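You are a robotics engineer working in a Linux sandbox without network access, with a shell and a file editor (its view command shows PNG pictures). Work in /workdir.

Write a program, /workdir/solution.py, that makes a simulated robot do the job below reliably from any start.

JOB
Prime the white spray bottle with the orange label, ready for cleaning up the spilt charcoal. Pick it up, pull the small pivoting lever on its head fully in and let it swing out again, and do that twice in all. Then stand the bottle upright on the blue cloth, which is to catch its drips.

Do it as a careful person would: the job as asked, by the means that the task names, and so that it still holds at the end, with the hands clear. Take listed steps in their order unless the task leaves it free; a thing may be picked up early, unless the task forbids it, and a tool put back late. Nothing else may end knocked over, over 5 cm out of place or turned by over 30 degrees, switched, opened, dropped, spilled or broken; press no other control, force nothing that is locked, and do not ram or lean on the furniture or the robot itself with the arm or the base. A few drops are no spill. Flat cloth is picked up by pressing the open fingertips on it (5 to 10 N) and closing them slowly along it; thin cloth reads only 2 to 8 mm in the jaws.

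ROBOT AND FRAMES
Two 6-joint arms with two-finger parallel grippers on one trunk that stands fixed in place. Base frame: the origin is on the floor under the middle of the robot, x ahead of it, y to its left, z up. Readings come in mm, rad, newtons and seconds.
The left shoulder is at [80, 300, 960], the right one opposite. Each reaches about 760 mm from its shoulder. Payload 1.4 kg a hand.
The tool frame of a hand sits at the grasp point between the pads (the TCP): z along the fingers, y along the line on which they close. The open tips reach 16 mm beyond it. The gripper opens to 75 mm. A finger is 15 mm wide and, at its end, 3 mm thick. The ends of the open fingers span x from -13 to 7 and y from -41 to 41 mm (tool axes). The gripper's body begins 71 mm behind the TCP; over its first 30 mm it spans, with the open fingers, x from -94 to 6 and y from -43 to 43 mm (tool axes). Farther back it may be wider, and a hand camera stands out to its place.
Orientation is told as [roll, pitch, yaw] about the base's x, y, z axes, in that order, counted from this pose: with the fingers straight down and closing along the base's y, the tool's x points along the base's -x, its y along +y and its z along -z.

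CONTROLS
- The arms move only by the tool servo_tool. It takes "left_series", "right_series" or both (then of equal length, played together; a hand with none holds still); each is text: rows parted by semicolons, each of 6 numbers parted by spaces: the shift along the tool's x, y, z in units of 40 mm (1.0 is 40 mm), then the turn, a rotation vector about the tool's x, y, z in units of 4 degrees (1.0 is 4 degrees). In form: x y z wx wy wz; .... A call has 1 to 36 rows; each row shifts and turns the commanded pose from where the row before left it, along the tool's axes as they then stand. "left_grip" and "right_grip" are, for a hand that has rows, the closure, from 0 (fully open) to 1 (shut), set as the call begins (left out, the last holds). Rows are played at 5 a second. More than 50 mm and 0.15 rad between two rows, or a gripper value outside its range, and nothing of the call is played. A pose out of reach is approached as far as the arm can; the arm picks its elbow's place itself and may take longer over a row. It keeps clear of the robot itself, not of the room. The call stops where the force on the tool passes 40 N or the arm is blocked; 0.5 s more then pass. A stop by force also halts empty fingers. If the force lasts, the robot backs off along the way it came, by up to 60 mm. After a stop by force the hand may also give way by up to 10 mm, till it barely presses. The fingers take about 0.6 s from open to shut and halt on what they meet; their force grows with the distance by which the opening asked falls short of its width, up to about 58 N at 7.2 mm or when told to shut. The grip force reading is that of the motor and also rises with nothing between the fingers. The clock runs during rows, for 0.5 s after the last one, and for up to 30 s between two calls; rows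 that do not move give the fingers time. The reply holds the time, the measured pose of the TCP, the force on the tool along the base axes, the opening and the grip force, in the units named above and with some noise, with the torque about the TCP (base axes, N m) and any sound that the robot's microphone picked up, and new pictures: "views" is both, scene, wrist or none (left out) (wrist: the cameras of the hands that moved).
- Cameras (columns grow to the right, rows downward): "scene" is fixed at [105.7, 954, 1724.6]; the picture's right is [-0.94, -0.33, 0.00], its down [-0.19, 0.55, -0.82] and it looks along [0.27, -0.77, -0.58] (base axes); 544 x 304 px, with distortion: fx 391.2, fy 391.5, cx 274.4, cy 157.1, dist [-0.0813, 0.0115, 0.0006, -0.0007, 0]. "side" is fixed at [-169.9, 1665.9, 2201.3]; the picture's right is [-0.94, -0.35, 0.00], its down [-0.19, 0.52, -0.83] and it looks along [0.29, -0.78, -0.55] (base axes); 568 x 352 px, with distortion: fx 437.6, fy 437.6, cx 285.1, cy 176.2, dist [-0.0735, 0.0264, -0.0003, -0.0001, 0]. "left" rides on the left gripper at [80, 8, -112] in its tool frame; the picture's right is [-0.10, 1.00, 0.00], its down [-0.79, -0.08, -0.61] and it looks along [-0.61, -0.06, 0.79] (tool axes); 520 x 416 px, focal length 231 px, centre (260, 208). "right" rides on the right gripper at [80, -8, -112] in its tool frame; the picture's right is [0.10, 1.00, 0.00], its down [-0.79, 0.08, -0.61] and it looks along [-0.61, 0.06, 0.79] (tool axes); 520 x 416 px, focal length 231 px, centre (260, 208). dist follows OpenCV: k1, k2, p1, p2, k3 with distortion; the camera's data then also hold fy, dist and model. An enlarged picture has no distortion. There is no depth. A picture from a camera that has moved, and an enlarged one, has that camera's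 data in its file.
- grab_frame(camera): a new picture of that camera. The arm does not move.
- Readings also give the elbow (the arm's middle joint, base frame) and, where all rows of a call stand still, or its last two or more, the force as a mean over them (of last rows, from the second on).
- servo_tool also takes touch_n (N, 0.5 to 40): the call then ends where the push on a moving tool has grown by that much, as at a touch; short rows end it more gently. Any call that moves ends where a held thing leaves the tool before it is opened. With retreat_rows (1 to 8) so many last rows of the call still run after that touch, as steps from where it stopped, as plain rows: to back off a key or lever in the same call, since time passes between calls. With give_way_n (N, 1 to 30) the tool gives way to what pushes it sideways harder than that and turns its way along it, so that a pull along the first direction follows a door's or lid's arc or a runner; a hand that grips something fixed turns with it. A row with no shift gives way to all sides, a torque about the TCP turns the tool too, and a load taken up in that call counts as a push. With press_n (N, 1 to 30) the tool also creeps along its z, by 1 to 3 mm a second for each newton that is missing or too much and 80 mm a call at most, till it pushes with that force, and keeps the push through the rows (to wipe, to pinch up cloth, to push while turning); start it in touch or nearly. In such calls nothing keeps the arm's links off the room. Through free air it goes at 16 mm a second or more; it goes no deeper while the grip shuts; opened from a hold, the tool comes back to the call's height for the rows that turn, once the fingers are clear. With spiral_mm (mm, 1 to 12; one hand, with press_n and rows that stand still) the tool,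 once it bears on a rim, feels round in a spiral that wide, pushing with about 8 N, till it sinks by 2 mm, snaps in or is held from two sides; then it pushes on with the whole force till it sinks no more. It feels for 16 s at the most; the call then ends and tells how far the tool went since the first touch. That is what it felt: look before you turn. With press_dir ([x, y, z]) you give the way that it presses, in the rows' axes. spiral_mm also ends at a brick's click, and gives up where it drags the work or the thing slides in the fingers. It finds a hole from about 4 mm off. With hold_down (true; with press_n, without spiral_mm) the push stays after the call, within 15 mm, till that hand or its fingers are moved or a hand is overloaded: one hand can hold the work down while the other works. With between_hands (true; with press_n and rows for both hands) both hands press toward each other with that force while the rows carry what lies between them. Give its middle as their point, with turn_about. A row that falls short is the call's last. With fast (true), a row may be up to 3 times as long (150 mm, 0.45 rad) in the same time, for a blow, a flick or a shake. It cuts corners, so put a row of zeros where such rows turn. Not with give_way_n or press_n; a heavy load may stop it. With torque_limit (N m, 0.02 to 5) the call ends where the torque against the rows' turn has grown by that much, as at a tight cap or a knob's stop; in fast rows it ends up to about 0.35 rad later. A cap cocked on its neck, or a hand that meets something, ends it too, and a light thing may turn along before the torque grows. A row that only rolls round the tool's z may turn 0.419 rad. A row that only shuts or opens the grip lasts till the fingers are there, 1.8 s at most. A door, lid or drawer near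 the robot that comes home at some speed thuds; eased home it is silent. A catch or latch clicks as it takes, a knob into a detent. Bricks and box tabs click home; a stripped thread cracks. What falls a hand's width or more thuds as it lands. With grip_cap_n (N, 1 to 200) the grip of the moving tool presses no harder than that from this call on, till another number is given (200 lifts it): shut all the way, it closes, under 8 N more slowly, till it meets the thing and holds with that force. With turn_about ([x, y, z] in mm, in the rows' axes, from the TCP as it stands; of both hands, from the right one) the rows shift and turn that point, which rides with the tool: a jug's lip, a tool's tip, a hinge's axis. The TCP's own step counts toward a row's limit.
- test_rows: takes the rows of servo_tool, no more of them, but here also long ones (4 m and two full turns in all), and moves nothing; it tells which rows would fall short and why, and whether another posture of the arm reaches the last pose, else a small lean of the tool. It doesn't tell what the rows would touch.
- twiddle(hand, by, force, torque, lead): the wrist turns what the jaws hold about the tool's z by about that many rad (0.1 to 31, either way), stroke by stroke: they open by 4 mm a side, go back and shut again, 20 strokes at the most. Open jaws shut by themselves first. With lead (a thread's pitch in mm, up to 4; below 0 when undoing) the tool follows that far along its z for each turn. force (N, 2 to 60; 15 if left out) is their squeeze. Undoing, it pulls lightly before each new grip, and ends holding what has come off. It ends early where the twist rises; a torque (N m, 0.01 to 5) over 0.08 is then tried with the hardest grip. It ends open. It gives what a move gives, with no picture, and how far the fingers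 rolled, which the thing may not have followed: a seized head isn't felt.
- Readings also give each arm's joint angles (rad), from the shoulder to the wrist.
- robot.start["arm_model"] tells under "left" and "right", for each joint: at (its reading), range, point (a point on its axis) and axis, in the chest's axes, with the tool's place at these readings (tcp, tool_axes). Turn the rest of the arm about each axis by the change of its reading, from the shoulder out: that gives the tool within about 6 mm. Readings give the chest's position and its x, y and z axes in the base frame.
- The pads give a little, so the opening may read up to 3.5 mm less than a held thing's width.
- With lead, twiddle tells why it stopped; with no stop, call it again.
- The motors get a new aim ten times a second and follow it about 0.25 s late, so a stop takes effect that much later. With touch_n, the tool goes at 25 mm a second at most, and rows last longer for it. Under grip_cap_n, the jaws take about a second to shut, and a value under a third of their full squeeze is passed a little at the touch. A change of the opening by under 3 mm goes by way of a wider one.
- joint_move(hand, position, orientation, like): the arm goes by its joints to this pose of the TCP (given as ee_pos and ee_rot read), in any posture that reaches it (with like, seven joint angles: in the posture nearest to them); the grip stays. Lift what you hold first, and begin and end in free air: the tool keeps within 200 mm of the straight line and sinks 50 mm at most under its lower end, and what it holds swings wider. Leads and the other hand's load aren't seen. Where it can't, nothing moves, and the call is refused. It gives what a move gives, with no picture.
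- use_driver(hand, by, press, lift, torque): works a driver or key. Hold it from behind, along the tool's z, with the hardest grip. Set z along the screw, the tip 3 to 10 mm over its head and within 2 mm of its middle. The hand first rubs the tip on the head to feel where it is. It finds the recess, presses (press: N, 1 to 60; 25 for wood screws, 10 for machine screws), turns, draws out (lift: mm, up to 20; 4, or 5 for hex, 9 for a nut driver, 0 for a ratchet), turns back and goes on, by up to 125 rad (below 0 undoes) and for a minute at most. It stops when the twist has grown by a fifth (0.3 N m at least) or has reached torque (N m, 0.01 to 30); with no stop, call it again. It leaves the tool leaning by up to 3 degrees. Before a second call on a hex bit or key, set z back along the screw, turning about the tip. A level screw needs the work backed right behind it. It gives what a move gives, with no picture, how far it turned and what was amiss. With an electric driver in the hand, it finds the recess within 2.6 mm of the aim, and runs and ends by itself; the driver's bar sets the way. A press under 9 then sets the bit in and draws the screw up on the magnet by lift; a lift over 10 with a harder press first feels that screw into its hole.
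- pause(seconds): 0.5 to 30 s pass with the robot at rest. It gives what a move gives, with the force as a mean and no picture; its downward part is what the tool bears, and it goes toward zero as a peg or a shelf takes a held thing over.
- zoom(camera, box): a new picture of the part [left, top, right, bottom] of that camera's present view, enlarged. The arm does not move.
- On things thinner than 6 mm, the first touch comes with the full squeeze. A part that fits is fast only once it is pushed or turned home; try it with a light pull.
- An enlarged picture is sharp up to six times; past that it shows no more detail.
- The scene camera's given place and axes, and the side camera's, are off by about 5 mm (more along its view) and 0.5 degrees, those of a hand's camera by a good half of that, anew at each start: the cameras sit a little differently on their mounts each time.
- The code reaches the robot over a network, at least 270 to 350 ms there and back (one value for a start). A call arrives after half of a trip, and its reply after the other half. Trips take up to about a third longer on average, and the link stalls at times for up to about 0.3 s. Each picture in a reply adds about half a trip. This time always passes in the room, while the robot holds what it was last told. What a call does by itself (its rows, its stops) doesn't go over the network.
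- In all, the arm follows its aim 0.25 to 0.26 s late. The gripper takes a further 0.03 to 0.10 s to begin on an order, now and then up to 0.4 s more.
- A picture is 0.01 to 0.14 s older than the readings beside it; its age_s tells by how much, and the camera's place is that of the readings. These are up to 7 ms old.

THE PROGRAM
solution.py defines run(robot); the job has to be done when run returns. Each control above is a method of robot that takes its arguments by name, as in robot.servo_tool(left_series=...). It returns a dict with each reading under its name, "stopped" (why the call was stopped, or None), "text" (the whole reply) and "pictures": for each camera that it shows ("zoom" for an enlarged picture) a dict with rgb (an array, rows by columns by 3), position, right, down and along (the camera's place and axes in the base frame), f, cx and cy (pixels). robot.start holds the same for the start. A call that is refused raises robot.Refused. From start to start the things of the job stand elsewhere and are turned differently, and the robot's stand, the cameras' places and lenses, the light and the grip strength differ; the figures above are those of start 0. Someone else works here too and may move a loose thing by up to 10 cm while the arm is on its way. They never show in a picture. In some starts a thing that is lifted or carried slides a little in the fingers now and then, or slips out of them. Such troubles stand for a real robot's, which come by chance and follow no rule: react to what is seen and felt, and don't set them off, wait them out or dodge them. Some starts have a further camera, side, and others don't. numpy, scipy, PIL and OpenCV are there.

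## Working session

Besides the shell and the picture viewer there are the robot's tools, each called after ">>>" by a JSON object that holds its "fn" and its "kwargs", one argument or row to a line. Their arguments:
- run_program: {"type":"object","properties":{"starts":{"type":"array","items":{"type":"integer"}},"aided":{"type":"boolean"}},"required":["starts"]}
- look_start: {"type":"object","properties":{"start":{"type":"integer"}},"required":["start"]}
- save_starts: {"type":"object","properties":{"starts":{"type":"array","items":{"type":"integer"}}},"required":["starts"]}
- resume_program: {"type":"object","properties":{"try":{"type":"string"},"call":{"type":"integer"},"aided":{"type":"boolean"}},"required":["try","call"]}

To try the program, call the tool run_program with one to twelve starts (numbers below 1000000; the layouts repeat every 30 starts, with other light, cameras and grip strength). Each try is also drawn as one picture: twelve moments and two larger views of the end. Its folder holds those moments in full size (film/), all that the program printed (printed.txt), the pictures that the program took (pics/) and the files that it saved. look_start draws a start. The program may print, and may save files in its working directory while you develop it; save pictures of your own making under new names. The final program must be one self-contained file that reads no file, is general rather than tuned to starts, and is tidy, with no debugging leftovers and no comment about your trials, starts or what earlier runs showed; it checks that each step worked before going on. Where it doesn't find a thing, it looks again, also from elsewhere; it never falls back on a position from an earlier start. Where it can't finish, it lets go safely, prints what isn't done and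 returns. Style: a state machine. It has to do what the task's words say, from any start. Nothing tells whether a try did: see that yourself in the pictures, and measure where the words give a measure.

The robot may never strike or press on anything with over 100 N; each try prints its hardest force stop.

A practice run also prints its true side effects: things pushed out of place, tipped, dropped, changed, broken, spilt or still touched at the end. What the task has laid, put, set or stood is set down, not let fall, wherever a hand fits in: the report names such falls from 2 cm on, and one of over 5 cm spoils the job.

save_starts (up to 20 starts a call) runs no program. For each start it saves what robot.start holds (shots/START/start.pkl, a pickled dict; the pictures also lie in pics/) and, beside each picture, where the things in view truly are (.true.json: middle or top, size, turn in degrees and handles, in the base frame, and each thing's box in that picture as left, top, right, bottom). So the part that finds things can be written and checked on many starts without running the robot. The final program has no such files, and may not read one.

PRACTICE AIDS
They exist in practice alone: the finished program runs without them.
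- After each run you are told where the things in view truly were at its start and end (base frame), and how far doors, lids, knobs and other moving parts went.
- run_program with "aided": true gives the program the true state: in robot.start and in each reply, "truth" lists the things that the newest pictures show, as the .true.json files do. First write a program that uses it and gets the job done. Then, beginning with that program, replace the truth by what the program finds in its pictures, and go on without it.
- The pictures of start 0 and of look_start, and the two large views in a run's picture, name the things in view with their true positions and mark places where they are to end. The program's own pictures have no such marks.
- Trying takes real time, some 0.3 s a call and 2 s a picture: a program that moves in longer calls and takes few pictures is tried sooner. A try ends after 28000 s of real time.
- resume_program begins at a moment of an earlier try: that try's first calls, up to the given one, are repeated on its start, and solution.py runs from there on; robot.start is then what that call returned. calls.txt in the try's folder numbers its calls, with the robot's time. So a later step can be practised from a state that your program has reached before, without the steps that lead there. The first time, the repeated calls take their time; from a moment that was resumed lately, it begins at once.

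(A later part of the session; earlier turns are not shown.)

View /workdir/dev/v.png

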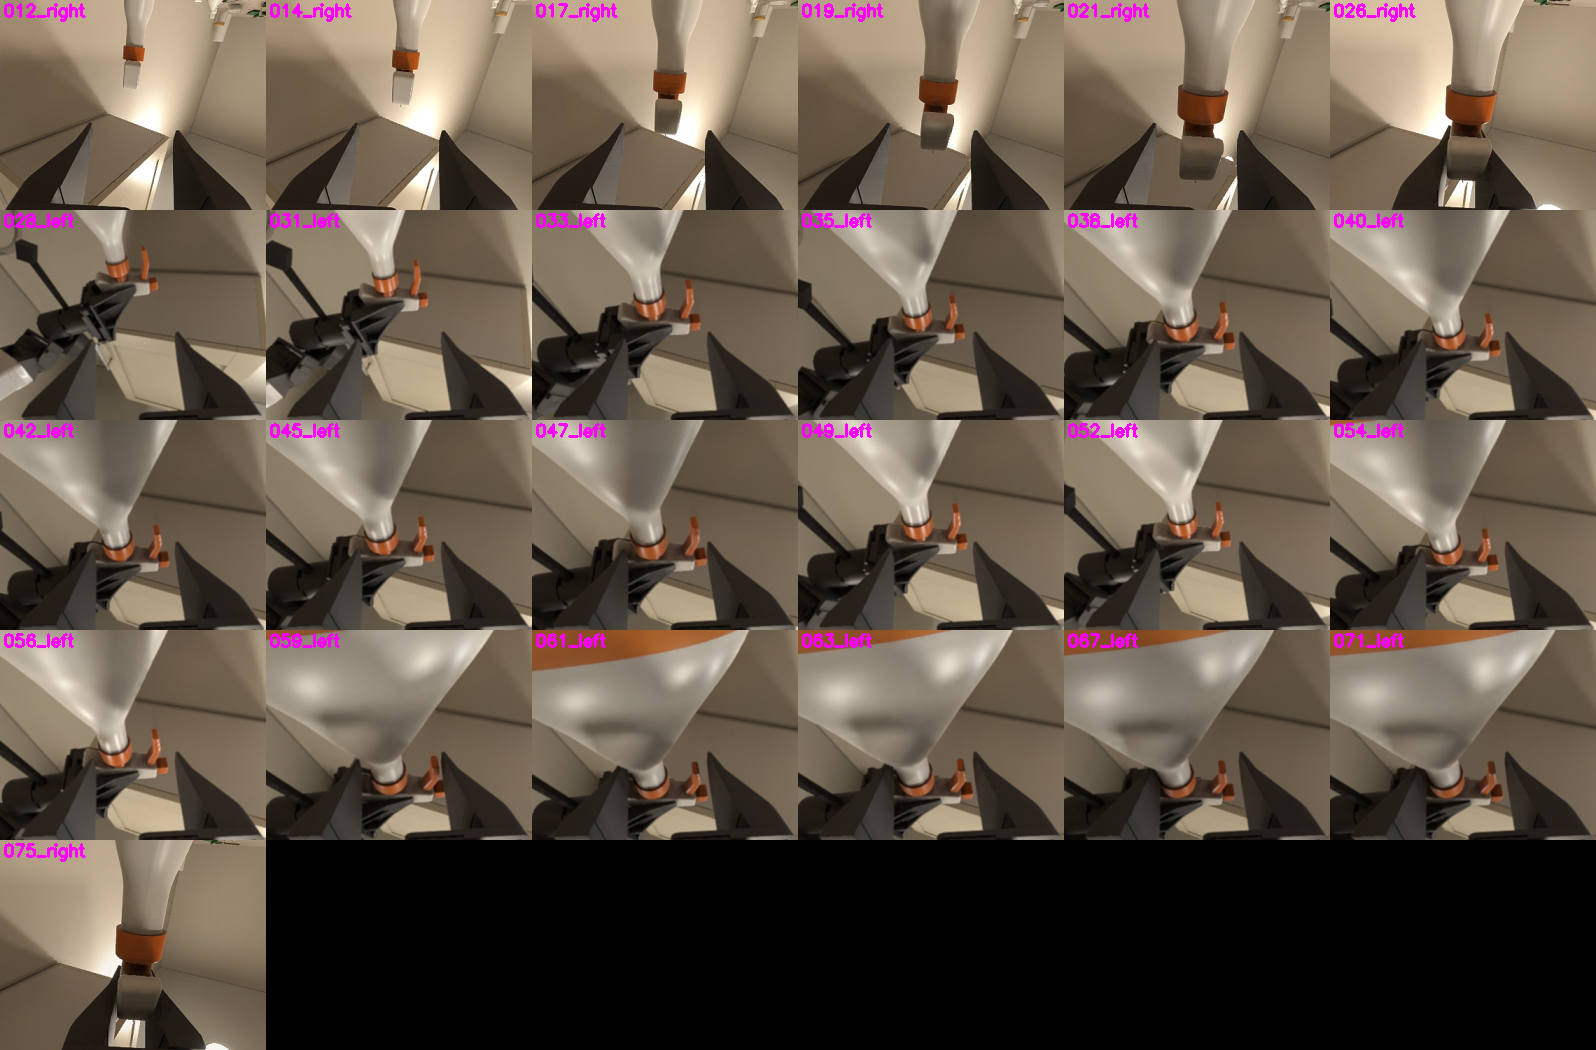

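>>> {"fn": "run_program", "kwargs": {
  "starts": [3013,3014,3015,3017,3018,3019,3020,3021,3022,3023,3025,3026]
}}

```text
start 3013: the program ran to its end; ended at 88 s after 53 calls; force stops 0; side effects: none; picture: runs/050_start3013/film.png
truly, at the start (base frame, mm): spray bottle middle [471.0, -215.0, 1045.0], turned -49.0 degrees; spray bottle trigger middle [447.0, -188.0, 1135.0], turned to -0.0 degrees (shut 0.0, open 20.0); face cloth middle [572.0, 78.0, 913.0], its own corners [[441.0, 199.0, 913.0], [449.0, -44.0, 914.0], [695.0, -37.0, 913.0], [687.0, 205.0, 914.0]], 100% lying open; pill box's Monday lid middle [422.0, 446.0, 784.0], turned to -0.0 degrees (shut 0.0, open 125.0); pill box's Tuesday lid middle [448.0, 445.0, 784.0], turned to -0.0 degrees (shut 0.0, open 125.0); pill box's Wednesday lid middle [474.0, 443.0, 784.0], turned to -0.0 degrees (shut 0.0, open 125.0); pill box's Thursday lid middle [500.0, 441.0, 784.0], turned to -0.0 degrees (shut 0.0, open 125.0); pill box middle [500.0, 442.0, 771.0], turned -4.0 degrees; pill box's Friday lid middle [526.0, 439.0, 784.0], turned to -0.0 degrees (shut 0.0, open 125.0); pill box's Saturday lid middle [552.0, 437.0, 784.0], turned to -0.0 degrees (shut 0.0, open 125.0); pill box's Sunday lid middle [578.0, 436.0, 784.0], turned to -0.0 degrees (shut 0.0, open 125.0); kitchen scale tare button middle [450.0, 581.0, 779.0], slid to -0.0 (shut 0.0, open 2.0); kitchen scale middle [540.0, 630.0, 769.0], turned -94.0 degrees; top sink unit drawer middle [626.0, 2.0, 779.0], slid to 0.0 (shut 0.0, open 475.0)
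truly, at the end (base frame, mm): spray bottle middle [571.0, 70.0, 1048.0], turned 58.0 degrees; spray bottle trigger middle [556.0, 38.0, 1139.0], turned to -0.0 degrees (shut 0.0, open 20.0); face cloth middle [572.0, 78.0, 913.0], its own corners [[441.0, 199.0, 913.0], [449.0, -44.0, 914.0], [695.0, -37.0, 913.0], [687.0, 205.0, 914.0]], 100% lying open; pill box's Monday lid middle [422.0, 446.0, 784.0], turned to -0.0 degrees (shut 0.0, open 125.0); pill box's Tuesday lid middle [448.0, 445.0, 784.0], turned to -0.0 degrees (shut 0.0, open 125.0); pill box's Wednesday lid middle [474.0, 443.0, 784.0], turned to -0.0 degrees (shut 0.0, open 125.0); pill box's Thursday lid middle [500.0, 441.0, 784.0], turned to -0.0 degrees (shut 0.0, open 125.0); pill box's Friday lid middle [526.0, 439.0, 784.0], turned to -0.0 degrees (shut 0.0, open 125.0); pill box middle [500.0, 442.0, 771.0], turned -4.0 degrees; pill box's Saturday lid middle [552.0, 437.0, 784.0], turned to -0.0 degrees (shut 0.0, open 125.0)
truly, parts that move: spray bottle trigger turns from 0 (shut) to 20 (open) degrees: -0 at the start, -0 to 20 on the way, -0 at the end; pill box's Monday lid turns from 0 (shut) to 125 (open) degrees: -0 at the start, -0 to -0 on the way, -0 at the end; pill box's Tuesday lid turns from 0 (shut) to 125 (open) degrees: -0 at the start, -0 to -0 on the way, -0 at the end; pill box's Wednesday lid turns from 0 (shut) to 125 (open) degrees: -0 at the start, -0 to -0 on the way, -0 at the end; pill box's Thursday lid turns from 0 (shut) to 125 (open) degrees: -0 at the start, -0 to -0 on the way, -0 at the end; pill box's Friday lid turns from 0 (shut) to 125 (open) degrees: -0 at the start, -0 to -0 on the way, -0 at the end; pill box's Saturday lid turns from 0 (shut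) to 125 (open) degrees: -0 at the start, -0 to -0 on the way, -0 at the end; pill box's Sunday lid turns from 0 (shut) to 125 (open) degrees: -0 at the start, -0 to -0 on the way, -0 at the end
Done: the bottle is primed and stands on the cloth.

start 3014: the program ran to its end; ended at 86 s after 53 calls; force stops 0; side effects: none; picture: runs/050_start3014/film.png
truly, at the start (base frame, mm): spray bottle middle [640.0, -114.0, 1045.0], turned -1.0 degrees; spray bottle trigger middle [603.0, -113.0, 1135.0], turned to -0.0 degrees (shut 0.0, open 20.0); face cloth middle [522.0, 128.0, 913.0], its own corners [[391.0, 249.0, 913.0], [399.0, 6.0, 914.0], [645.0, 13.0, 913.0], [637.0, 255.0, 914.0]], 100% lying open; pill box's Monday lid middle [372.0, 496.0, 784.0], turned to -0.0 degrees (shut 0.0, open 125.0); pill box's Tuesday lid middle [398.0, 495.0, 784.0], turned to -0.0 degrees (shut 0.0, open 125.0); pill box's Wednesday lid middle [424.0, 493.0, 784.0], turned to -0.0 degrees (shut 0.0, open 125.0); pill box's Thursday lid middle [450.0, 491.0, 784.0], turned to -0.0 degrees (shut 0.0, open 125.0); pill box's Friday lid middle [476.0, 489.0, 784.0], turned to -0.0 degrees (shut 0.0, open 125.0); pill box middle [450.0, 492.0, 771.0], turned -4.0 degrees; pill box's Saturday lid middle [502.0, 487.0, 784.0], turned to -0.0 degrees (shut 0.0, open 125.0); kitchen scale tare button middle [400.0, 631.0, 779.0], slid to -0.0 (shut 0.0, open 2.0); top sink unit drawer middle [576.0, 52.0, 779.0], slid to 0.0 (shut 0.0, open 475.0)
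truly, at the end (base frame, mm): spray bottle middle [519.0, 119.0, 1048.0], turned 71.0 degrees; spray bottle trigger middle [510.0, 81.0, 1138.0], turned to -0.0 degrees (shut 0.0, open 20.0); face cloth middle [522.0, 128.0, 913.0], its own corners [[391.0, 249.0, 913.0], [399.0, 6.0, 914.0], [645.0, 13.0, 913.0], [637.0, 255.0, 914.0]], 100% lying open
truly, parts that move: spray bottle trigger turns from 0 (shut) to 20 (open) degrees: -0 at the start, -0 to 20 on the way, -0 at the end; pill box's Monday lid turns from 0 (shut) to 125 (open) degrees: -0 at the start, -0 to -0 on the way, -0 at the end; pill box's Tuesday lid turns from 0 (shut) to 125 (open) degrees: -0 at the start, -0 to -0 on the way, -0 at the end; pill box's Wednesday lid turns from 0 (shut) to 125 (open) degrees: -0 at the start, -0 to -0 on the way, -0 at the end; pill box's Thursday lid turns from 0 (shut) to 125 (open) degrees: -0 at the start, -0 to -0 on the way, -0 at the end; pill box's Friday lid turns from 0 (shut) to 125 (open) degrees: -0 at the start, -0 to -0 on the way, -0 at the end; pill box's Saturday lid turns from 0 (shut) to 125 (open) degrees: -0 at the start, -0 to -0 on the way, -0 at the end; kitchen scale tare button slides from 0 (shut) to 2 (open) mm: -0 at the start, -0 to -0 on the way, -0 at the end
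Done: the bottle is primed and stands on the cloth.

start 3015: the program ran to its end; ended at 88 s after 51 calls; force stops 0; side effects: none; picture: runs/050_start3015/film.png
truly, at the start (base frame, mm): spray bottle middle [553.0, -285.0, 1045.0], turned -29.0 degrees; spray bottle trigger middle [521.0, -267.0, 1135.0], turned to -0.0 degrees (shut 0.0, open 20.0); face cloth middle [572.0, 78.0, 913.0], its own corners [[441.0, 199.0, 913.0], [449.0, -44.0, 914.0], [695.0, -37.0, 913.0], [687.0, 205.0, 914.0]], 100% lying open; pill box's Monday lid middle [422.0, 446.0, 784.0], turned to -0.0 degrees (shut 0.0, open 125.0); pill box's Tuesday lid middle [448.0, 445.0, 784.0], turned to -0.0 degrees (shut 0.0, open 125.0); pill box middle [500.0, 442.0, 771.0], turned -4.0 degrees; kitchen scale tare button middle [450.0, 581.0, 779.0], slid to -0.0 (shut 0.0, open 2.0); kitchen scale middle [540.0, 630.0, 769.0], turned -94.0 degrees
truly, at the end (base frame, mm): spray bottle middle [587.0, 86.0, 1049.0], turned 41.0 degrees; spray bottle trigger middle [556.0, 60.0, 1138.0], turned to -0.0 degrees (shut 0.0, open 20.0); face cloth middle [572.0, 79.0, 913.0], its own corners [[441.0, 199.0, 913.0], [449.0, -43.0, 914.0], [695.0, -37.0, 913.0], [687.0, 205.0, 914.0]], 100% lying open; pill box's Monday lid middle [422.0, 446.0, 784.0], turned to -0.0 degrees (shut 0.0, open 125.0); pill box's Tuesday lid middle [448.0, 445.0, 784.0], turned to -0.0 degrees (shut 0.0, open 125.0); pill box's Wednesday lid middle [474.0, 443.0, 784.0], turned to -0.0 degrees (shut 0.0, open 125.0)
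truly, parts that move: spray bottle trigger turns from 0 (shut) to 20 (open) degrees: -0 at the start, -0 to 20 on the way, -0 at the end; pill box's Monday lid turns from 0 (shut) to 125 (open) degrees: -0 at the start, -0 to -0 on the way, -0 at the end; pill box's Tuesday lid turns from 0 (shut) to 125 (open) degrees: -0 at the start, -0 to -0 on the way, -0 at the end; kitchen scale tare button slides from 0 (shut) to 2 (open) mm: -0 at the start, -0 to -0 on the way, -0 at the end; tap spout turns from 0 (shut) to 60 (open) degrees: 0 at the start, 0 to 0 on the way, 0 at the end; top sink unit drawer slides from 0 (shut) to 475 (open) mm: 0 at the start, 0 to 0 on the way, 0 at the end; pill box's Wednesday lid turns from 0 (shut) to 125 (open) degrees: -0 at the start, -0 to -0 on the way, -0 at the end
Done: the bottle is primed and stands on the cloth.

start 3017: the program ran to its end; ended at 94 s after 55 calls; force stops 0; side effects: none; picture: runs/050_start3017/film.png
truly, at the start (base frame, mm): spray bottle middle [524.0, -162.0, 1045.0], turned 22.0 degrees; spray bottle trigger middle [490.0, -176.0, 1135.0], turned to -0.0 degrees (shut 0.0, open 20.0); face cloth middle [572.0, 128.0, 913.0], its own corners [[441.0, 249.0, 913.0], [449.0, 6.0, 914.0], [695.0, 13.0, 913.0], [687.0, 255.0, 914.0]], 100% lying open; pill box's Monday lid middle [422.0, 496.0, 784.0], turned to -0.0 degrees (shut 0.0, open 125.0); pill box's Tuesday lid middle [448.0, 495.0, 784.0], turned to -0.0 degrees (shut 0.0, open 125.0); pill box's Wednesday lid middle [474.0, 493.0, 784.0], turned to -0.0 degrees (shut 0.0, open 125.0); pill box's Thursday lid middle [500.0, 491.0, 784.0], turned to -0.0 degrees (shut 0.0, open 125.0); pill box middle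 [500.0, 492.0, 771.0], turned -4.0 degrees; pill box's Friday lid middle [526.0, 489.0, 784.0], turned to -0.0 degrees (shut 0.0, open 125.0); pill box's Saturday lid middle [552.0, 487.0, 784.0], turned to -0.0 degrees (shut 0.0, open 125.0); pill box's Sunday lid middle [578.0, 486.0, 784.0], turned to -0.0 degrees (shut 0.0, open 125.0); top sink unit drawer middle [626.0, 52.0, 779.0], slid to 0.0 (shut 0.0, open 475.0)
truly, at the end (base frame, mm): spray bottle middle [552.0, 125.0, 1048.0], turned 49.0 degrees; spray bottle trigger middle [527.0, 97.0, 1139.0], turned to -0.0 degrees (shut 0.0, open 20.0); face cloth middle [572.0, 129.0, 913.0], its own corners [[441.0, 249.0, 913.0], [449.0, 7.0, 914.0], [695.0, 13.0, 913.0], [687.0, 255.0, 914.0]], 100% lying open; pill box's Monday lid middle [422.0, 496.0, 784.0], turned to -0.0 degrees (shut 0.0, open 125.0); pill box's Tuesday lid middle [448.0, 495.0, 784.0], turned to -0.0 degrees (shut 0.0, open 125.0); pill box's Wednesday lid middle [474.0, 493.0, 784.0], turned to -0.0 degrees (shut 0.0, open 125.0); pill box's Thursday lid middle [500.0, 491.0, 784.0], turned to -0.0 degrees (shut 0.0, open 125.0); pill box's Friday lid middle [526.0, 489.0, 784.0], turned to -0.0 degrees (shut 0.0, open 125.0); pill box middle [500.0, 492.0, 771.0], turned -4.0 degrees
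truly, parts that move: spray bottle trigger turns from 0 (shut) to 20 (open) degrees: -0 at the start, -0 to 20 on the way, -0 at the end; pill box's Monday lid turns from 0 (shut) to 125 (open) degrees: -0 at the start, -0 to -0 on the way, -0 at the end; pill box's Tuesday lid turns from 0 (shut) to 125 (open) degrees: -0 at the start, -0 to -0 on the way, -0 at the end; pill box's Wednesday lid turns from 0 (shut) to 125 (open) degrees: -0 at the start, -0 to -0 on the way, -0 at the end; pill box's Thursday lid turns from 0 (shut) to 125 (open) degrees: -0 at the start, -0 to -0 on the way, -0 at the end; pill box's Friday lid turns from 0 (shut) to 125 (open) degrees: -0 at the start, -0 to -0 on the way, -0 at the end; pill box's Saturday lid turns from 0 (shut) to 125 (open) degrees: -0 at the start, -0 to -0 on the way, -0 at the end; pill box's Sunday lid turns from 0 (shut) to 125 (open) degrees: -0 at the start, -0 to -0 on the way, -0 at the end
Done: the bottle is primed and stands on the cloth.

start 3018: the program ran to its end; ended at 83 s after 49 calls; force stops 0; side effects: none; picture: runs/050_start3018/film.png
truly, at the start (base frame, mm): spray bottle middle [502.0, -53.0, 1045.0], turned -175.0 degrees; spray bottle trigger middle [539.0, -50.0, 1135.0], turned to -0.0 degrees (shut 0.0, open 20.0); face cloth middle [522.0, 178.0, 913.0], its own corners [[391.0, 299.0, 913.0], [399.0, 56.0, 914.0], [645.0, 63.0, 913.0], [637.0, 305.0, 914.0]], 100% lying open; pill box's Monday lid middle [372.0, 546.0, 784.0], turned to -0.0 degrees (shut 0.0, open 125.0); pill box's Tuesday lid middle [398.0, 545.0, 784.0], turned to -0.0 degrees (shut 0.0, open 125.0); pill box's Wednesday lid middle [424.0, 543.0, 784.0], turned to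 -0.0 degrees (shut 0.0, open 125.0); pill box's Thursday lid middle [450.0, 541.0, 784.0], turned to -0.0 degrees (shut 0.0, open 125.0); pill box's Friday lid middle [476.0, 539.0, 784.0], turned to -0.0 degrees (shut 0.0, open 125.0); pill box middle [450.0, 542.0, 771.0], turned -4.0 degrees; pill box's Saturday lid middle [502.0, 537.0, 784.0], turned to -0.0 degrees (shut 0.0, open 125.0); pill box's Sunday lid middle [528.0, 536.0, 784.0], turned to -0.0 degrees (shut 0.0, open 125.0); top sink unit drawer middle [576.0, 102.0, 779.0], slid to 0.0 (shut 0.0, open 475.0)
truly, at the end (base frame, mm): spray bottle middle [524.0, 175.0, 1049.0], turned 131.0 degrees; spray bottle trigger middle [554.0, 152.0, 1138.0], turned to -0.0 degrees (shut 0.0, open 20.0); face cloth middle [522.0, 178.0, 913.0], its own corners [[391.0, 299.0, 913.0], [399.0, 56.0, 914.0], [645.0, 62.0, 913.0], [637.0, 305.0, 914.0]], 100% lying open
truly, parts that move: spray bottle trigger turns from 0 (shut) to 20 (open) degrees: -0 at the start, -0 to 20 on the way, -0 at the end; pill box's Monday lid turns from 0 (shut) to 125 (open) degrees: -0 at the start, -0 to -0 on the way, -0 at the end; pill box's Tuesday lid turns from 0 (shut) to 125 (open) degrees: -0 at the start, -0 to -0 on the way, -0 at the end; pill box's Wednesday lid turns from 0 (shut) to 125 (open) degrees: -0 at the start, -0 to -0 on the way, -0 at the end; pill box's Thursday lid turns from 0 (shut) to 125 (open) degrees: -0 at the start, -0 to -0 on the way, -0 at the end; pill box's Friday lid turns from 0 (shut) to 125 (open) degrees: -0 at the start, -0 to -0 on the way, -0 at the end; pill box's Saturday lid turns from 0 (shut) to 125 (open) degrees: -0 at the start, -0 to -0 on the way, -0 at the end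; pill box's Sunday lid turns from 0 (shut) to 125 (open) degrees: -0 at the start, -0 to -0 on the way, -0 at the end
Done: the bottle is primed and stands on the cloth.

start 3019: the program ran to its end; ended at 142 s after 87 calls; force stops 0; side effects: none; picture: runs/050_start3019/film.png
truly, at the start (base frame, mm): spray bottle middle [580.0, -153.0, 1045.0], turned -32.0 degrees; spray bottle trigger middle [549.0, -134.0, 1135.0], turned to -0.0 degrees (shut 0.0, open 20.0); face cloth middle [572.0, 178.0, 913.0], its own corners [[441.0, 299.0, 913.0], [449.0, 56.0, 914.0], [695.0, 63.0, 913.0], [687.0, 305.0, 914.0]], 100% lying open; pill box's Monday lid middle [422.0, 546.0, 784.0], turned to -0.0 degrees (shut 0.0, open 125.0); pill box's Tuesday lid middle [448.0, 545.0, 784.0], turned to -0.0 degrees (shut 0.0, open 125.0); pill box's Wednesday lid middle [474.0, 543.0, 784.0], turned to -0.0 degrees (shut 0.0, open 125.0); pill box's Thursday lid middle [500.0, 541.0, 784.0], turned to -0.0 degrees (shut 0.0, open 125.0); pill box middle [500.0, 542.0, 771.0], turned -4.0 degrees; pill box's Friday lid middle [526.0, 539.0, 784.0], turned to -0.0 degrees (shut 0.0, open 125.0); pill box's Saturday lid middle [552.0, 537.0, 784.0], turned to -0.0 degrees (shut 0.0, open 125.0); pill box's Sunday lid middle [578.0, 536.0, 784.0], turned to -0.0 degrees (shut 0.0, open 125.0); top sink unit drawer middle [626.0, 102.0, 779.0], slid to 0.0 (shut 0.0, open 475.0)
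truly, at the end (base frame, mm): spray bottle middle [567.0, 177.0, 1048.0], turned 18.0 degrees; spray bottle trigger middle [530.0, 168.0, 1138.0], turned to -0.0 degrees (shut 0.0, open 20.0); face cloth middle [572.0, 178.0, 913.0], its own corners [[441.0, 299.0, 913.0], [449.0, 56.0, 914.0], [695.0, 62.0, 913.0], [687.0, 305.0, 914.0]], 100% lying open
truly, parts that move: spray bottle trigger turns from 0 (shut) to 20 (open) degrees: -0 at the start, -0 to 20 on the way, -0 at the end; pill box's Monday lid turns from 0 (shut) to 125 (open) degrees: -0 at the start, -0 to -0 on the way, -0 at the end; pill box's Tuesday lid turns from 0 (shut) to 125 (open) degrees: -0 at the start, -0 to -0 on the way, -0 at the end; pill box's Wednesday lid turns from 0 (shut) to 125 (open) degrees: -0 at the start, -0 to -0 on the way, -0 at the end; pill box's Thursday lid turns from 0 (shut) to 125 (open) degrees: -0 at the start, -0 to -0 on the way, -0 at the end; pill box's Friday lid turns from 0 (shut) to 125 (open) degrees: -0 at the start, -0 to -0 on the way, -0 at the end; pill box's Saturday lid turns from 0 (shut) to 125 (open) degrees: -0 at the start, -0 to -0 on the way, -0 at the end; pill box's Sunday lid turns from 0 (shut) to 125 (open) degrees: -0 at the start, -0 to -0 on the way, -0 at the end
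Done: the bottle is primed and stands on the cloth.

start 3020: the program ran to its end; ended at 168 s after 97 calls; force stops 0; side effects: none; picture: runs/050_start3020/film.png
truly, at the start (base frame, mm): spray bottle middle [502.0, -191.0, 1045.0], turned -1.0 degrees; spray bottle trigger middle [466.0, -190.0, 1135.0], turned to -0.0 degrees (shut 0.0, open 20.0); face cloth middle [622.0, 178.0, 913.0], its own corners [[491.0, 299.0, 913.0], [499.0, 56.0, 914.0], [745.0, 63.0, 913.0], [737.0, 305.0, 914.0]], 100% lying open; pill box's Monday lid middle [472.0, 546.0, 784.0], turned to -0.0 degrees (shut 0.0, open 125.0); pill box's Tuesday lid middle [498.0, 545.0, 784.0], turned to -0.0 degrees (shut 0.0, open 125.0); pill box's Wednesday lid middle [524.0, 543.0, 784.0], turned to -0.0 degrees (shut 0.0, open 125.0); pill box's Thursday lid middle [550.0, 541.0, 784.0], turned to -0.0 degrees (shut 0.0, open 125.0); pill box middle [550.0, 542.0, 771.0], turned -4.0 degrees; pill box's Friday lid middle [576.0, 539.0, 784.0], turned to -0.0 degrees (shut 0.0, open 125.0); pill box's Saturday lid middle [602.0, 537.0, 784.0], turned to -0.0 degrees (shut 0.0, open 125.0); pill box's Sunday lid middle [628.0, 536.0, 784.0], turned to -0.0 degrees (shut 0.0, open 125.0); top sink unit drawer middle [676.0, 102.0, 779.0], slid to 0.0 (shut 0.0, open 475.0); kitchen scale tare button middle [500.0, 681.0, 779.0], slid to -0.0 (shut 0.0, open 2.0)
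truly, at the end (base frame, mm): spray bottle middle [629.0, 167.0, 1048.0], turned 18.0 degrees; spray bottle trigger middle [592.0, 158.0, 1138.0], turned to -0.0 degrees (shut 0.0, open 20.0); face cloth middle [622.0, 178.0, 913.0], its own corners [[491.0, 299.0, 913.0], [499.0, 56.0, 914.0], [745.0, 62.0, 913.0], [737.0, 305.0, 914.0]], 100% lying open
truly, parts that move: spray bottle trigger turns from 0 (shut) to 20 (open) degrees: -0 at the start, -0 to 20 on the way, -0 at the end; pill box's Monday lid turns from 0 (shut) to 125 (open) degrees: -0 at the start, -0 to -0 on the way, -0 at the end; pill box's Tuesday lid turns from 0 (shut) to 125 (open) degrees: -0 at the start, -0 to -0 on the way, -0 at the end; pill box's Wednesday lid turns from 0 (shut) to 125 (open) degrees: -0 at the start, -0 to -0 on the way, -0 at the end; pill box's Thursday lid turns from 0 (shut) to 125 (open) degrees: -0 at the start, -0 to -0 on the way, -0 at the end; pill box's Friday lid turns from 0 (shut) to 125 (open) degrees: -0 at the start, -0 to -0 on the way, -0 at the end; pill box's Saturday lid turns from 0 (shut) to 125 (open) degrees: -0 at the start, -0 to -0 on the way, -0 at the end; pill box's Sunday lid turns from 0 (shut) to 125 (open) degrees: -0 at the start, -0 to -0 on the way, -0 at the end
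LIFT: stopped in row 13 (right hand): the held thing left the tool; the commanded pose is now the measured one
Done: the bottle is primed and stands on the cloth.

start 3021: the program ran to its end; ended at 85 s after 51 calls; force stops 0; side effects: none; picture: runs/050_start3021/film.png
truly, at the start (base frame, mm): spray bottle middle [707.0, -132.0, 1045.0], turned -151.0 degrees; spray bottle trigger middle [739.0, -114.0, 1135.0], turned to -0.0 degrees (shut 0.0, open 20.0); face cloth middle [522.0, 128.0, 913.0], its own corners [[391.0, 249.0, 913.0], [399.0, 6.0, 914.0], [645.0, 13.0, 913.0], [637.0, 255.0, 914.0]], 100% lying open; pill box's Monday lid middle [372.0, 496.0, 784.0], turned to -0.0 degrees (shut 0.0, open 125.0); pill box's Tuesday lid middle [398.0, 495.0, 784.0], turned to -0.0 degrees (shut 0.0, open 125.0); pill box's Wednesday lid middle [424.0, 493.0, 784.0], turned to -0.0 degrees (shut 0.0, open 125.0); pill box's Thursday lid middle [450.0, 491.0, 784.0], turned to -0.0 degrees (shut 0.0, open 125.0); pill box's Friday lid middle [476.0, 489.0, 784.0], turned to -0.0 degrees (shut 0.0, open 125.0); pill box middle [450.0, 492.0, 771.0], turned -4.0 degrees; pill box's Saturday lid middle [502.0, 487.0, 784.0], turned to -0.0 degrees (shut 0.0, open 125.0); pill box's Sunday lid middle [528.0, 486.0, 784.0], turned to -0.0 degrees (shut 0.0, open 125.0); kitchen scale tare button middle [400.0, 631.0, 779.0], slid to -0.0 (shut 0.0, open 2.0); top sink unit drawer middle [576.0, 52.0, 779.0], slid to 0.0 (shut 0.0, open 475.0)
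truly, at the end (base frame, mm): spray bottle middle [526.0, 126.0, 1048.0], turned -98.0 degrees; spray bottle trigger middle [532.0, 162.0, 1139.0], turned to -0.0 degrees (shut 0.0, open 20.0); face cloth middle [522.0, 128.0, 913.0], its own corners [[391.0, 249.0, 913.0], [399.0, 6.0, 914.0], [645.0, 13.0, 913.0], [637.0, 255.0, 914.0]], 100% lying open; pill box's Monday lid middle [372.0, 496.0, 784.0], turned to -0.0 degrees (shut 0.0, open 125.0); pill box's Tuesday lid middle [398.0, 495.0, 784.0], turned to -0.0 degrees (shut 0.0, open 125.0); pill box's Wednesday lid middle [424.0, 493.0, 784.0], turned to -0.0 degrees (shut 0.0, open 125.0); pill box's Thursday lid middle [450.0, 491.0, 784.0], turned to -0.0 degrees (shut 0.0, open 125.0); pill box's Friday lid middle [476.0, 489.0, 784.0], turned to -0.0 degrees (shut 0.0, open 125.0); pill box middle [450.0, 492.0, 771.0], turned -4.0 degrees; pill box's Saturday lid middle [502.0, 487.0, 784.0], turned to -0.0 degrees (shut 0.0, open 125.0)
truly, parts that move: spray bottle trigger turns from 0 (shut) to 20 (open) degrees: -0 at the start, -0 to 20 on the way, -0 at the end; pill box's Monday lid turns from 0 (shut) to 125 (open) degrees: -0 at the start, -0 to -0 on the way, -0 at the end; pill box's Tuesday lid turns from 0 (shut) to 125 (open) degrees: -0 at the start, -0 to -0 on the way, -0 at the end; pill box's Wednesday lid turns from 0 (shut) to 125 (open) degrees: -0 at the start, -0 to -0 on the way, -0 at the end; pill box's Thursday lid turns from 0 (shut) to 125 (open) degrees: -0 at the start, -0 to -0 on the way, -0 at the end; pill box's Friday lid turns from 0 (shut) to 125 (open) degrees: -0 at the start, -0 to -0 on the way, -0 at the end; pill box's Saturday lid turns from 0 (shut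) to 125 (open) degrees: -0 at the start, -0 to -0 on the way, -0 at the end; pill box's Sunday lid turns from 0 (shut) to 125 (open) degrees: -0 at the start, -0 to -0 on the way, -0 at the end
Done: the bottle is primed and stands on the cloth.

start 3022: the program ran to its end; ended at 88 s after 54 calls; force stops 0; side effects: none; picture: runs/050_start3022/film.png
truly, at the start (base frame, mm): spray bottle middle [458.0, -144.0, 1045.0], turned -95.0 degrees; spray bottle trigger middle [461.0, -107.0, 1135.0], turned to -0.0 degrees (shut 0.0, open 20.0); face cloth middle [572.0, 178.0, 913.0], its own corners [[441.0, 299.0, 913.0], [449.0, 56.0, 914.0], [695.0, 63.0, 913.0], [687.0, 305.0, 914.0]], 100% lying open; pill box's Monday lid middle [422.0, 546.0, 784.0], turned to -0.0 degrees (shut 0.0, open 125.0); pill box's Tuesday lid middle [448.0, 545.0, 784.0], turned to -0.0 degrees (shut 0.0, open 125.0); pill box's Wednesday lid middle [474.0, 543.0, 784.0], turned to -0.0 degrees (shut 0.0, open 125.0); pill box's Thursday lid middle [500.0, 541.0, 784.0], turned to -0.0 degrees (shut 0.0, open 125.0); pill box middle [500.0, 542.0, 771.0], turned -4.0 degrees; pill box's Friday lid middle [526.0, 539.0, 784.0], turned to -0.0 degrees (shut 0.0, open 125.0); pill box's Saturday lid middle [552.0, 537.0, 784.0], turned to -0.0 degrees (shut 0.0, open 125.0); pill box's Sunday lid middle [578.0, 536.0, 784.0], turned to -0.0 degrees (shut 0.0, open 125.0); top sink unit drawer middle [626.0, 102.0, 779.0], slid to 0.0 (shut 0.0, open 475.0)
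truly, at the end (base frame, mm): spray bottle middle [563.0, 174.0, 1048.0], turned -59.0 degrees; spray bottle trigger middle [544.0, 205.0, 1139.0], turned to -0.0 degrees (shut 0.0, open 20.0); face cloth middle [572.0, 178.0, 913.0], its own corners [[441.0, 299.0, 913.0], [449.0, 56.0, 914.0], [695.0, 63.0, 913.0], [687.0, 305.0, 914.0]], 100% lying open
truly, parts that move: spray bottle trigger turns from 0 (shut) to 20 (open) degrees: -0 at the start, -0 to 20 on the way, -0 at the end; pill box's Monday lid turns from 0 (shut) to 125 (open) degrees: -0 at the start, -0 to -0 on the way, -0 at the end; pill box's Tuesday lid turns from 0 (shut) to 125 (open) degrees: -0 at the start, -0 to -0 on the way, -0 at the end; pill box's Wednesday lid turns from 0 (shut) to 125 (open) degrees: -0 at the start, -0 to -0 on the way, -0 at the end; pill box's Thursday lid turns from 0 (shut) to 125 (open) degrees: -0 at the start, -0 to -0 on the way, -0 at the end; pill box's Friday lid turns from 0 (shut) to 125 (open) degrees: -0 at the start, -0 to -0 on the way, -0 at the end; pill box's Saturday lid turns from 0 (shut) to 125 (open) degrees: -0 at the start, -0 to -0 on the way, -0 at the end; pill box's Sunday lid turns from 0 (shut) to 125 (open) degrees: -0 at the start, -0 to -0 on the way, -0 at the end
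Done: the bottle is primed and stands on the cloth.

start 3023: the program ran to its end; ended at 88 s after 55 calls; force stops 0; side effects: none; picture: runs/050_start3023/film.png
truly, at the start (base frame, mm): spray bottle middle [454.0, -175.0, 1045.0], turned 88.0 degrees; spray bottle trigger middle [453.0, -212.0, 1135.0], turned to -0.0 degrees (shut 0.0, open 20.0); face cloth middle [572.0, 128.0, 913.0], its own corners [[441.0, 249.0, 913.0], [449.0, 6.0, 914.0], [695.0, 13.0, 913.0], [687.0, 255.0, 914.0]], 100% lying open; pill box's Monday lid middle [422.0, 496.0, 784.0], turned to -0.0 degrees (shut 0.0, open 125.0); pill box's Tuesday lid middle [448.0, 495.0, 784.0], turned to -0.0 degrees (shut 0.0, open 125.0); pill box's Wednesday lid middle [474.0, 493.0, 784.0], turned to -0.0 degrees (shut 0.0, open 125.0); pill box's Thursday lid middle [500.0, 491.0, 784.0], turned to -0.0 degrees (shut 0.0, open 125.0); pill box middle [500.0, 492.0, 771.0], turned -4.0 degrees; pill box's Friday lid middle [526.0, 489.0, 784.0], turned to -0.0 degrees (shut 0.0, open 125.0); pill box's Saturday lid middle [552.0, 487.0, 784.0], turned to -0.0 degrees (shut 0.0, open 125.0); pill box's Sunday lid middle [578.0, 486.0, 784.0], turned to -0.0 degrees (shut 0.0, open 125.0); kitchen scale tare button middle [450.0, 631.0, 779.0], slid to -0.0 (shut 0.0, open 2.0); top sink unit drawer middle [626.0, 52.0, 779.0], slid to 0.0 (shut 0.0, open 475.0)
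truly, at the end (base frame, mm): spray bottle middle [573.0, 129.0, 1048.0], turned 109.0 degrees; spray bottle trigger middle [584.0, 96.0, 1139.0], turned to -0.0 degrees (shut 0.0, open 20.0); face cloth middle [572.0, 129.0, 913.0], its own corners [[441.0, 249.0, 913.0], [449.0, 7.0, 914.0], [695.0, 13.0, 913.0], [687.0, 255.0, 914.0]], 100% lying open; pill box's Monday lid middle [422.0, 496.0, 784.0], turned to -0.0 degrees (shut 0.0, open 125.0); pill box's Tuesday lid middle [448.0, 495.0, 784.0], turned to -0.0 degrees (shut 0.0, open 125.0); pill box's Wednesday lid middle [474.0, 493.0, 784.0], turned to -0.0 degrees (shut 0.0, open 125.0)
truly, parts that move: spray bottle trigger turns from 0 (shut) to 20 (open) degrees: -0 at the start, -0 to 20 on the way, -0 at the end; pill box's Monday lid turns from 0 (shut) to 125 (open) degrees: -0 at the start, -0 to -0 on the way, -0 at the end; pill box's Tuesday lid turns from 0 (shut) to 125 (open) degrees: -0 at the start, -0 to -0 on the way, -0 at the end; pill box's Wednesday lid turns from 0 (shut) to 125 (open) degrees: -0 at the start, -0 to -0 on the way, -0 at the end; pill box's Thursday lid turns from 0 (shut) to 125 (open) degrees: -0 at the start, -0 to -0 on the way, -0 at the end; pill box's Friday lid turns from 0 (shut) to 125 (open) degrees: -0 at the start, -0 to -0 on the way, -0 at the end; pill box's Saturday lid turns from 0 (shut) to 125 (open) degrees: -0 at the start, -0 to -0 on the way, -0 at the end; pill box's Sunday lid turns from 0 (shut) to 125 (open) degrees: -0 at the start, -0 to -0 on the way, -0 at the end
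Done: the bottle is primed and stands on the cloth.

start 3025: the program ran to its end; ended at 93 s after 59 calls; force stops 0; side effects: none; picture: runs/050_start3025/film.png
truly, at the start (base frame, mm): spray bottle middle [643.0, -144.0, 1045.0], turned 171.0 degrees; spray bottle trigger middle [680.0, -150.0, 1135.0], turned to -0.0 degrees (shut 0.0, open 20.0); face cloth middle [572.0, 78.0, 913.0], its own corners [[441.0, 199.0, 913.0], [449.0, -44.0, 914.0], [695.0, -37.0, 913.0], [687.0, 205.0, 914.0]], 100% lying open; pill box's Monday lid middle [422.0, 446.0, 784.0], turned to -0.0 degrees (shut 0.0, open 125.0); pill box's Tuesday lid middle [448.0, 445.0, 784.0], turned to -0.0 degrees (shut 0.0, open 125.0); pill box's Wednesday lid middle [474.0, 443.0, 784.0], turned to -0.0 degrees (shut 0.0, open 125.0); pill box's Thursday lid middle [500.0, 441.0, 784.0], turned to -0.0 degrees (shut 0.0, open 125.0); pill box middle [500.0, 442.0, 771.0], turned -4.0 degrees; pill box's Friday lid middle [526.0, 439.0, 784.0], turned to -0.0 degrees (shut 0.0, open 125.0); pill box's Saturday lid middle [552.0, 437.0, 784.0], turned to -0.0 degrees (shut 0.0, open 125.0); pill box's Sunday lid middle [578.0, 436.0, 784.0], turned to -0.0 degrees (shut 0.0, open 125.0); kitchen scale tare button middle [450.0, 581.0, 779.0], slid to -0.0 (shut 0.0, open 2.0); kitchen scale middle [540.0, 630.0, 769.0], turned -94.0 degrees; top sink unit drawer middle [626.0, 2.0, 779.0], slid to 0.0 (shut 0.0, open 475.0)
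truly, at the end (base frame, mm): spray bottle middle [573.0, 76.0, 1049.0], turned -120.0 degrees; spray bottle trigger middle [589.0, 105.0, 1140.0], turned to -0.0 degrees (shut 0.0, open 20.0); face cloth middle [572.0, 78.0, 913.0], its own corners [[441.0, 199.0, 913.0], [449.0, -44.0, 914.0], [695.0, -37.0, 913.0], [687.0, 205.0, 914.0]], 100% lying open; pill box's Monday lid middle [422.0, 446.0, 784.0], turned to -0.0 degrees (shut 0.0, open 125.0); pill box's Tuesday lid middle [448.0, 445.0, 784.0], turned to -0.0 degrees (shut 0.0, open 125.0); pill box's Wednesday lid middle [474.0, 443.0, 784.0], turned to -0.0 degrees (shut 0.0, open 125.0); pill box's Thursday lid middle [500.0, 441.0, 784.0], turned to -0.0 degrees (shut 0.0, open 125.0); pill box's Friday lid middle [526.0, 439.0, 784.0], turned to -0.0 degrees (shut 0.0, open 125.0); pill box middle [500.0, 442.0, 771.0], turned -4.0 degrees; pill box's Saturday lid middle [552.0, 437.0, 784.0], turned to -0.0 degrees (shut 0.0, open 125.0)
truly, parts that move: spray bottle trigger turns from 0 (shut) to 20 (open) degrees: -0 at the start, -0 to 20 on the way, -0 at the end; pill box's Monday lid turns from 0 (shut) to 125 (open) degrees: -0 at the start, -0 to -0 on the way, -0 at the end; pill box's Tuesday lid turns from 0 (shut) to 125 (open) degrees: -0 at the start, -0 to -0 on the way, -0 at the end; pill box's Wednesday lid turns from 0 (shut) to 125 (open) degrees: -0 at the start, -0 to -0 on the way, -0 at the end; pill box's Thursday lid turns from 0 (shut) to 125 (open) degrees: -0 at the start, -0 to -0 on the way, -0 at the end; pill box's Friday lid turns from 0 (shut) to 125 (open) degrees: -0 at the start, -0 to -0 on the way, -0 at the end; pill box's Saturday lid turns from 0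 (shut) to 125 (open) degrees: -0 at the start, -0 to -0 on the way, -0 at the end; pill box's Sunday lid turns from 0 (shut) to 125 (open) degrees: -0 at the start, -0 to -0 on the way, -0 at the end
Done: the bottle is primed and stands on the cloth.

start 3026: the program ran to its end; ended at 88 s after 49 calls; force stops 0; side effects: none; picture: runs/050_start3026/film.png
truly, at the start (base frame, mm): spray bottle middle [495.0, -222.0, 1045.0], turned -145.0 degrees; spray bottle trigger middle [525.0, -201.0, 1135.0], turned to -0.0 degrees (shut 0.0, open 20.0); face cloth middle [522.0, 128.0, 913.0], its own corners [[391.0, 249.0, 913.0], [399.0, 6.0, 914.0], [645.0, 13.0, 913.0], [637.0, 255.0, 914.0]], 100% lying open; pill box's Monday lid middle [372.0, 496.0, 784.0], turned to -0.0 degrees (shut 0.0, open 125.0); pill box's Tuesday lid middle [398.0, 495.0, 784.0], turned to -0.0 degrees (shut 0.0, open 125.0); pill box's Wednesday lid middle [424.0, 493.0, 784.0], turned to -0.0 degrees (shut 0.0, open 125.0); pill box's Thursday lid middle [450.0, 491.0, 784.0], turned to -0.0 degrees (shut 0.0, open 125.0); pill box's Friday lid middle [476.0, 489.0, 784.0], turned to -0.0 degrees (shut 0.0, open 125.0); pill box middle [450.0, 492.0, 771.0], turned -4.0 degrees; pill box's Sunday lid middle [528.0, 486.0, 784.0], turned to -0.0 degrees (shut 0.0, open 125.0); kitchen scale tare button middle [400.0, 631.0, 779.0], slid to -0.0 (shut 0.0, open 2.0); kitchen scale middle [490.0, 680.0, 769.0], turned -94.0 degrees
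truly, at the end (base frame, mm): spray bottle middle [547.0, 125.0, 1048.0], turned -120.0 degrees; spray bottle trigger middle [565.0, 157.0, 1139.0], turned to -0.0 degrees (shut 0.0, open 20.0); face cloth middle [522.0, 129.0, 913.0], its own corners [[391.0, 249.0, 913.0], [399.0, 6.0, 914.0], [645.0, 13.0, 913.0], [637.0, 255.0, 914.0]], 100% lying open
truly, parts that move: spray bottle trigger turns from 0 (shut) to 20 (open) degrees: -0 at the start, -0 to 20 on the way, -0 at the end; pill box's Monday lid turns from 0 (shut) to 125 (open) degrees: -0 at the start, -0 to -0 on the way, -0 at the end; pill box's Tuesday lid turns from 0 (shut) to 125 (open) degrees: -0 at the start, -0 to -0 on the way, -0 at the end; pill box's Wednesday lid turns from 0 (shut) to 125 (open) degrees: -0 at the start, -0 to -0 on the way, -0 at the end; pill box's Thursday lid turns from 0 (shut) to 125 (open) degrees: -0 at the start, -0 to -0 on the way, -0 at the end; pill box's Friday lid turns from 0 (shut) to 125 (open) degrees: -0 at the start, -0 to -0 on the way, -0 at the end; pill box's Sunday lid turns from 0 (shut) to 125 (open) degrees: -0 at the start, -0 to -0 on the way, -0 at the end; kitchen scale tare button slides from 0 (shut) to 2 (open) mm: -0 at the start, -0 to -0 on the way, -0 at the end
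Done: the bottle is primed and stands on the cloth.
```

```bash
cd /workdir; cmp solution.py keep/solution_final_v3.py && cmp solution.py runs/050_start3026/solution.py && echo same; grep -nE "open\(|pickle|truth|imwrite|imread|start ?[0-9]" solution.py; python3 -m pyflakes solution.py; grep -h -v '^Done' runs/0{48,49,50}_*/printed.txt | cut -c1-90; grep -l '^Done' runs/0{48,49,50}_*/printed.txt | wc -l; python3 - <<'E'
import glob,cv2,numpy as np,os
ims=[]
for d in sorted(glob.glob('/workdir/runs/04[89]_*')+glob.glob('/workdir/runs/050_*')):
    f=sorted(glob.glob(d+'/pics/*_zoom.png'))[-1]
    im=cv2.resize(cv2.imread(f),(190,190),interpolation=cv2.INTER_AREA); cv2.putText(im,d.split('start')[-1],(3,16),0,0.55,(255,0,255),2); ims.append(im)
cv2.imwrite('/workdir/dev/v.png',np.vstack([np.hstack(ims[i:i+7]) for i in range(0,len(ims),7)]))
E
```

```text
same
LIFT: stopped in row 14 (left hand): the held thing left the tool; the commanded pose is n
LIFT: stopped in row 13 (right hand): the held thing left the tool; the commanded pose is 
28
python3.13: No module named pyflakes
```

View /workdir/dev/v.png

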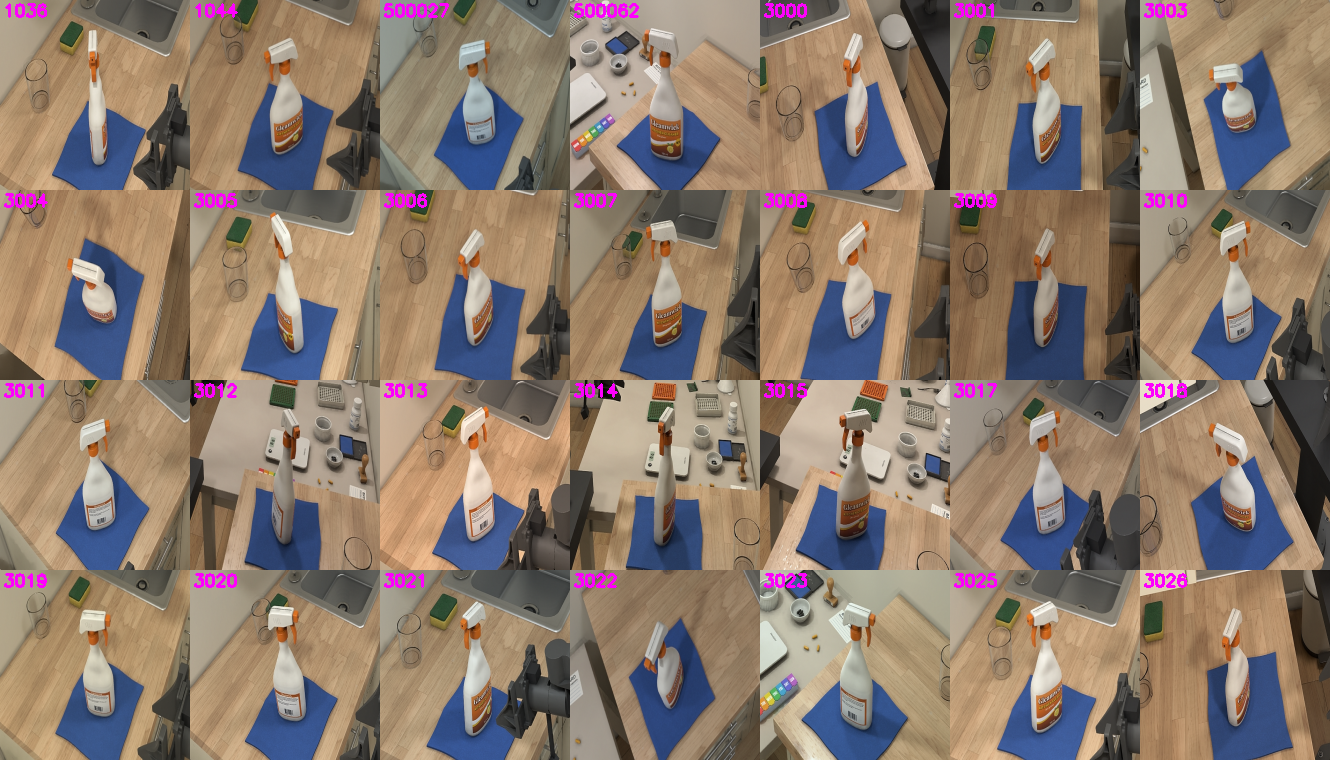

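View /workdir/runs/050_start3020/film.png

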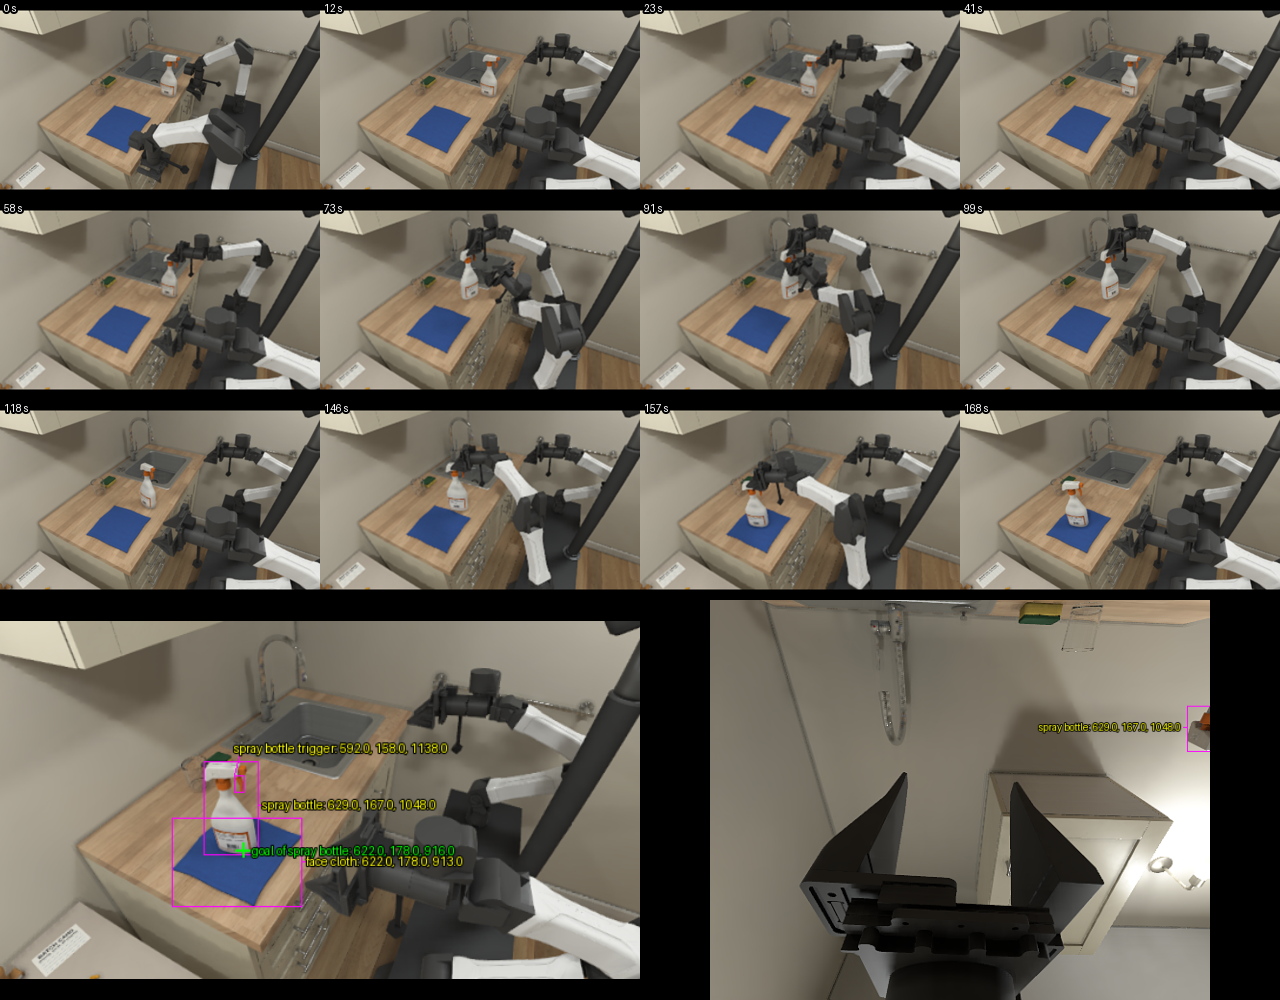

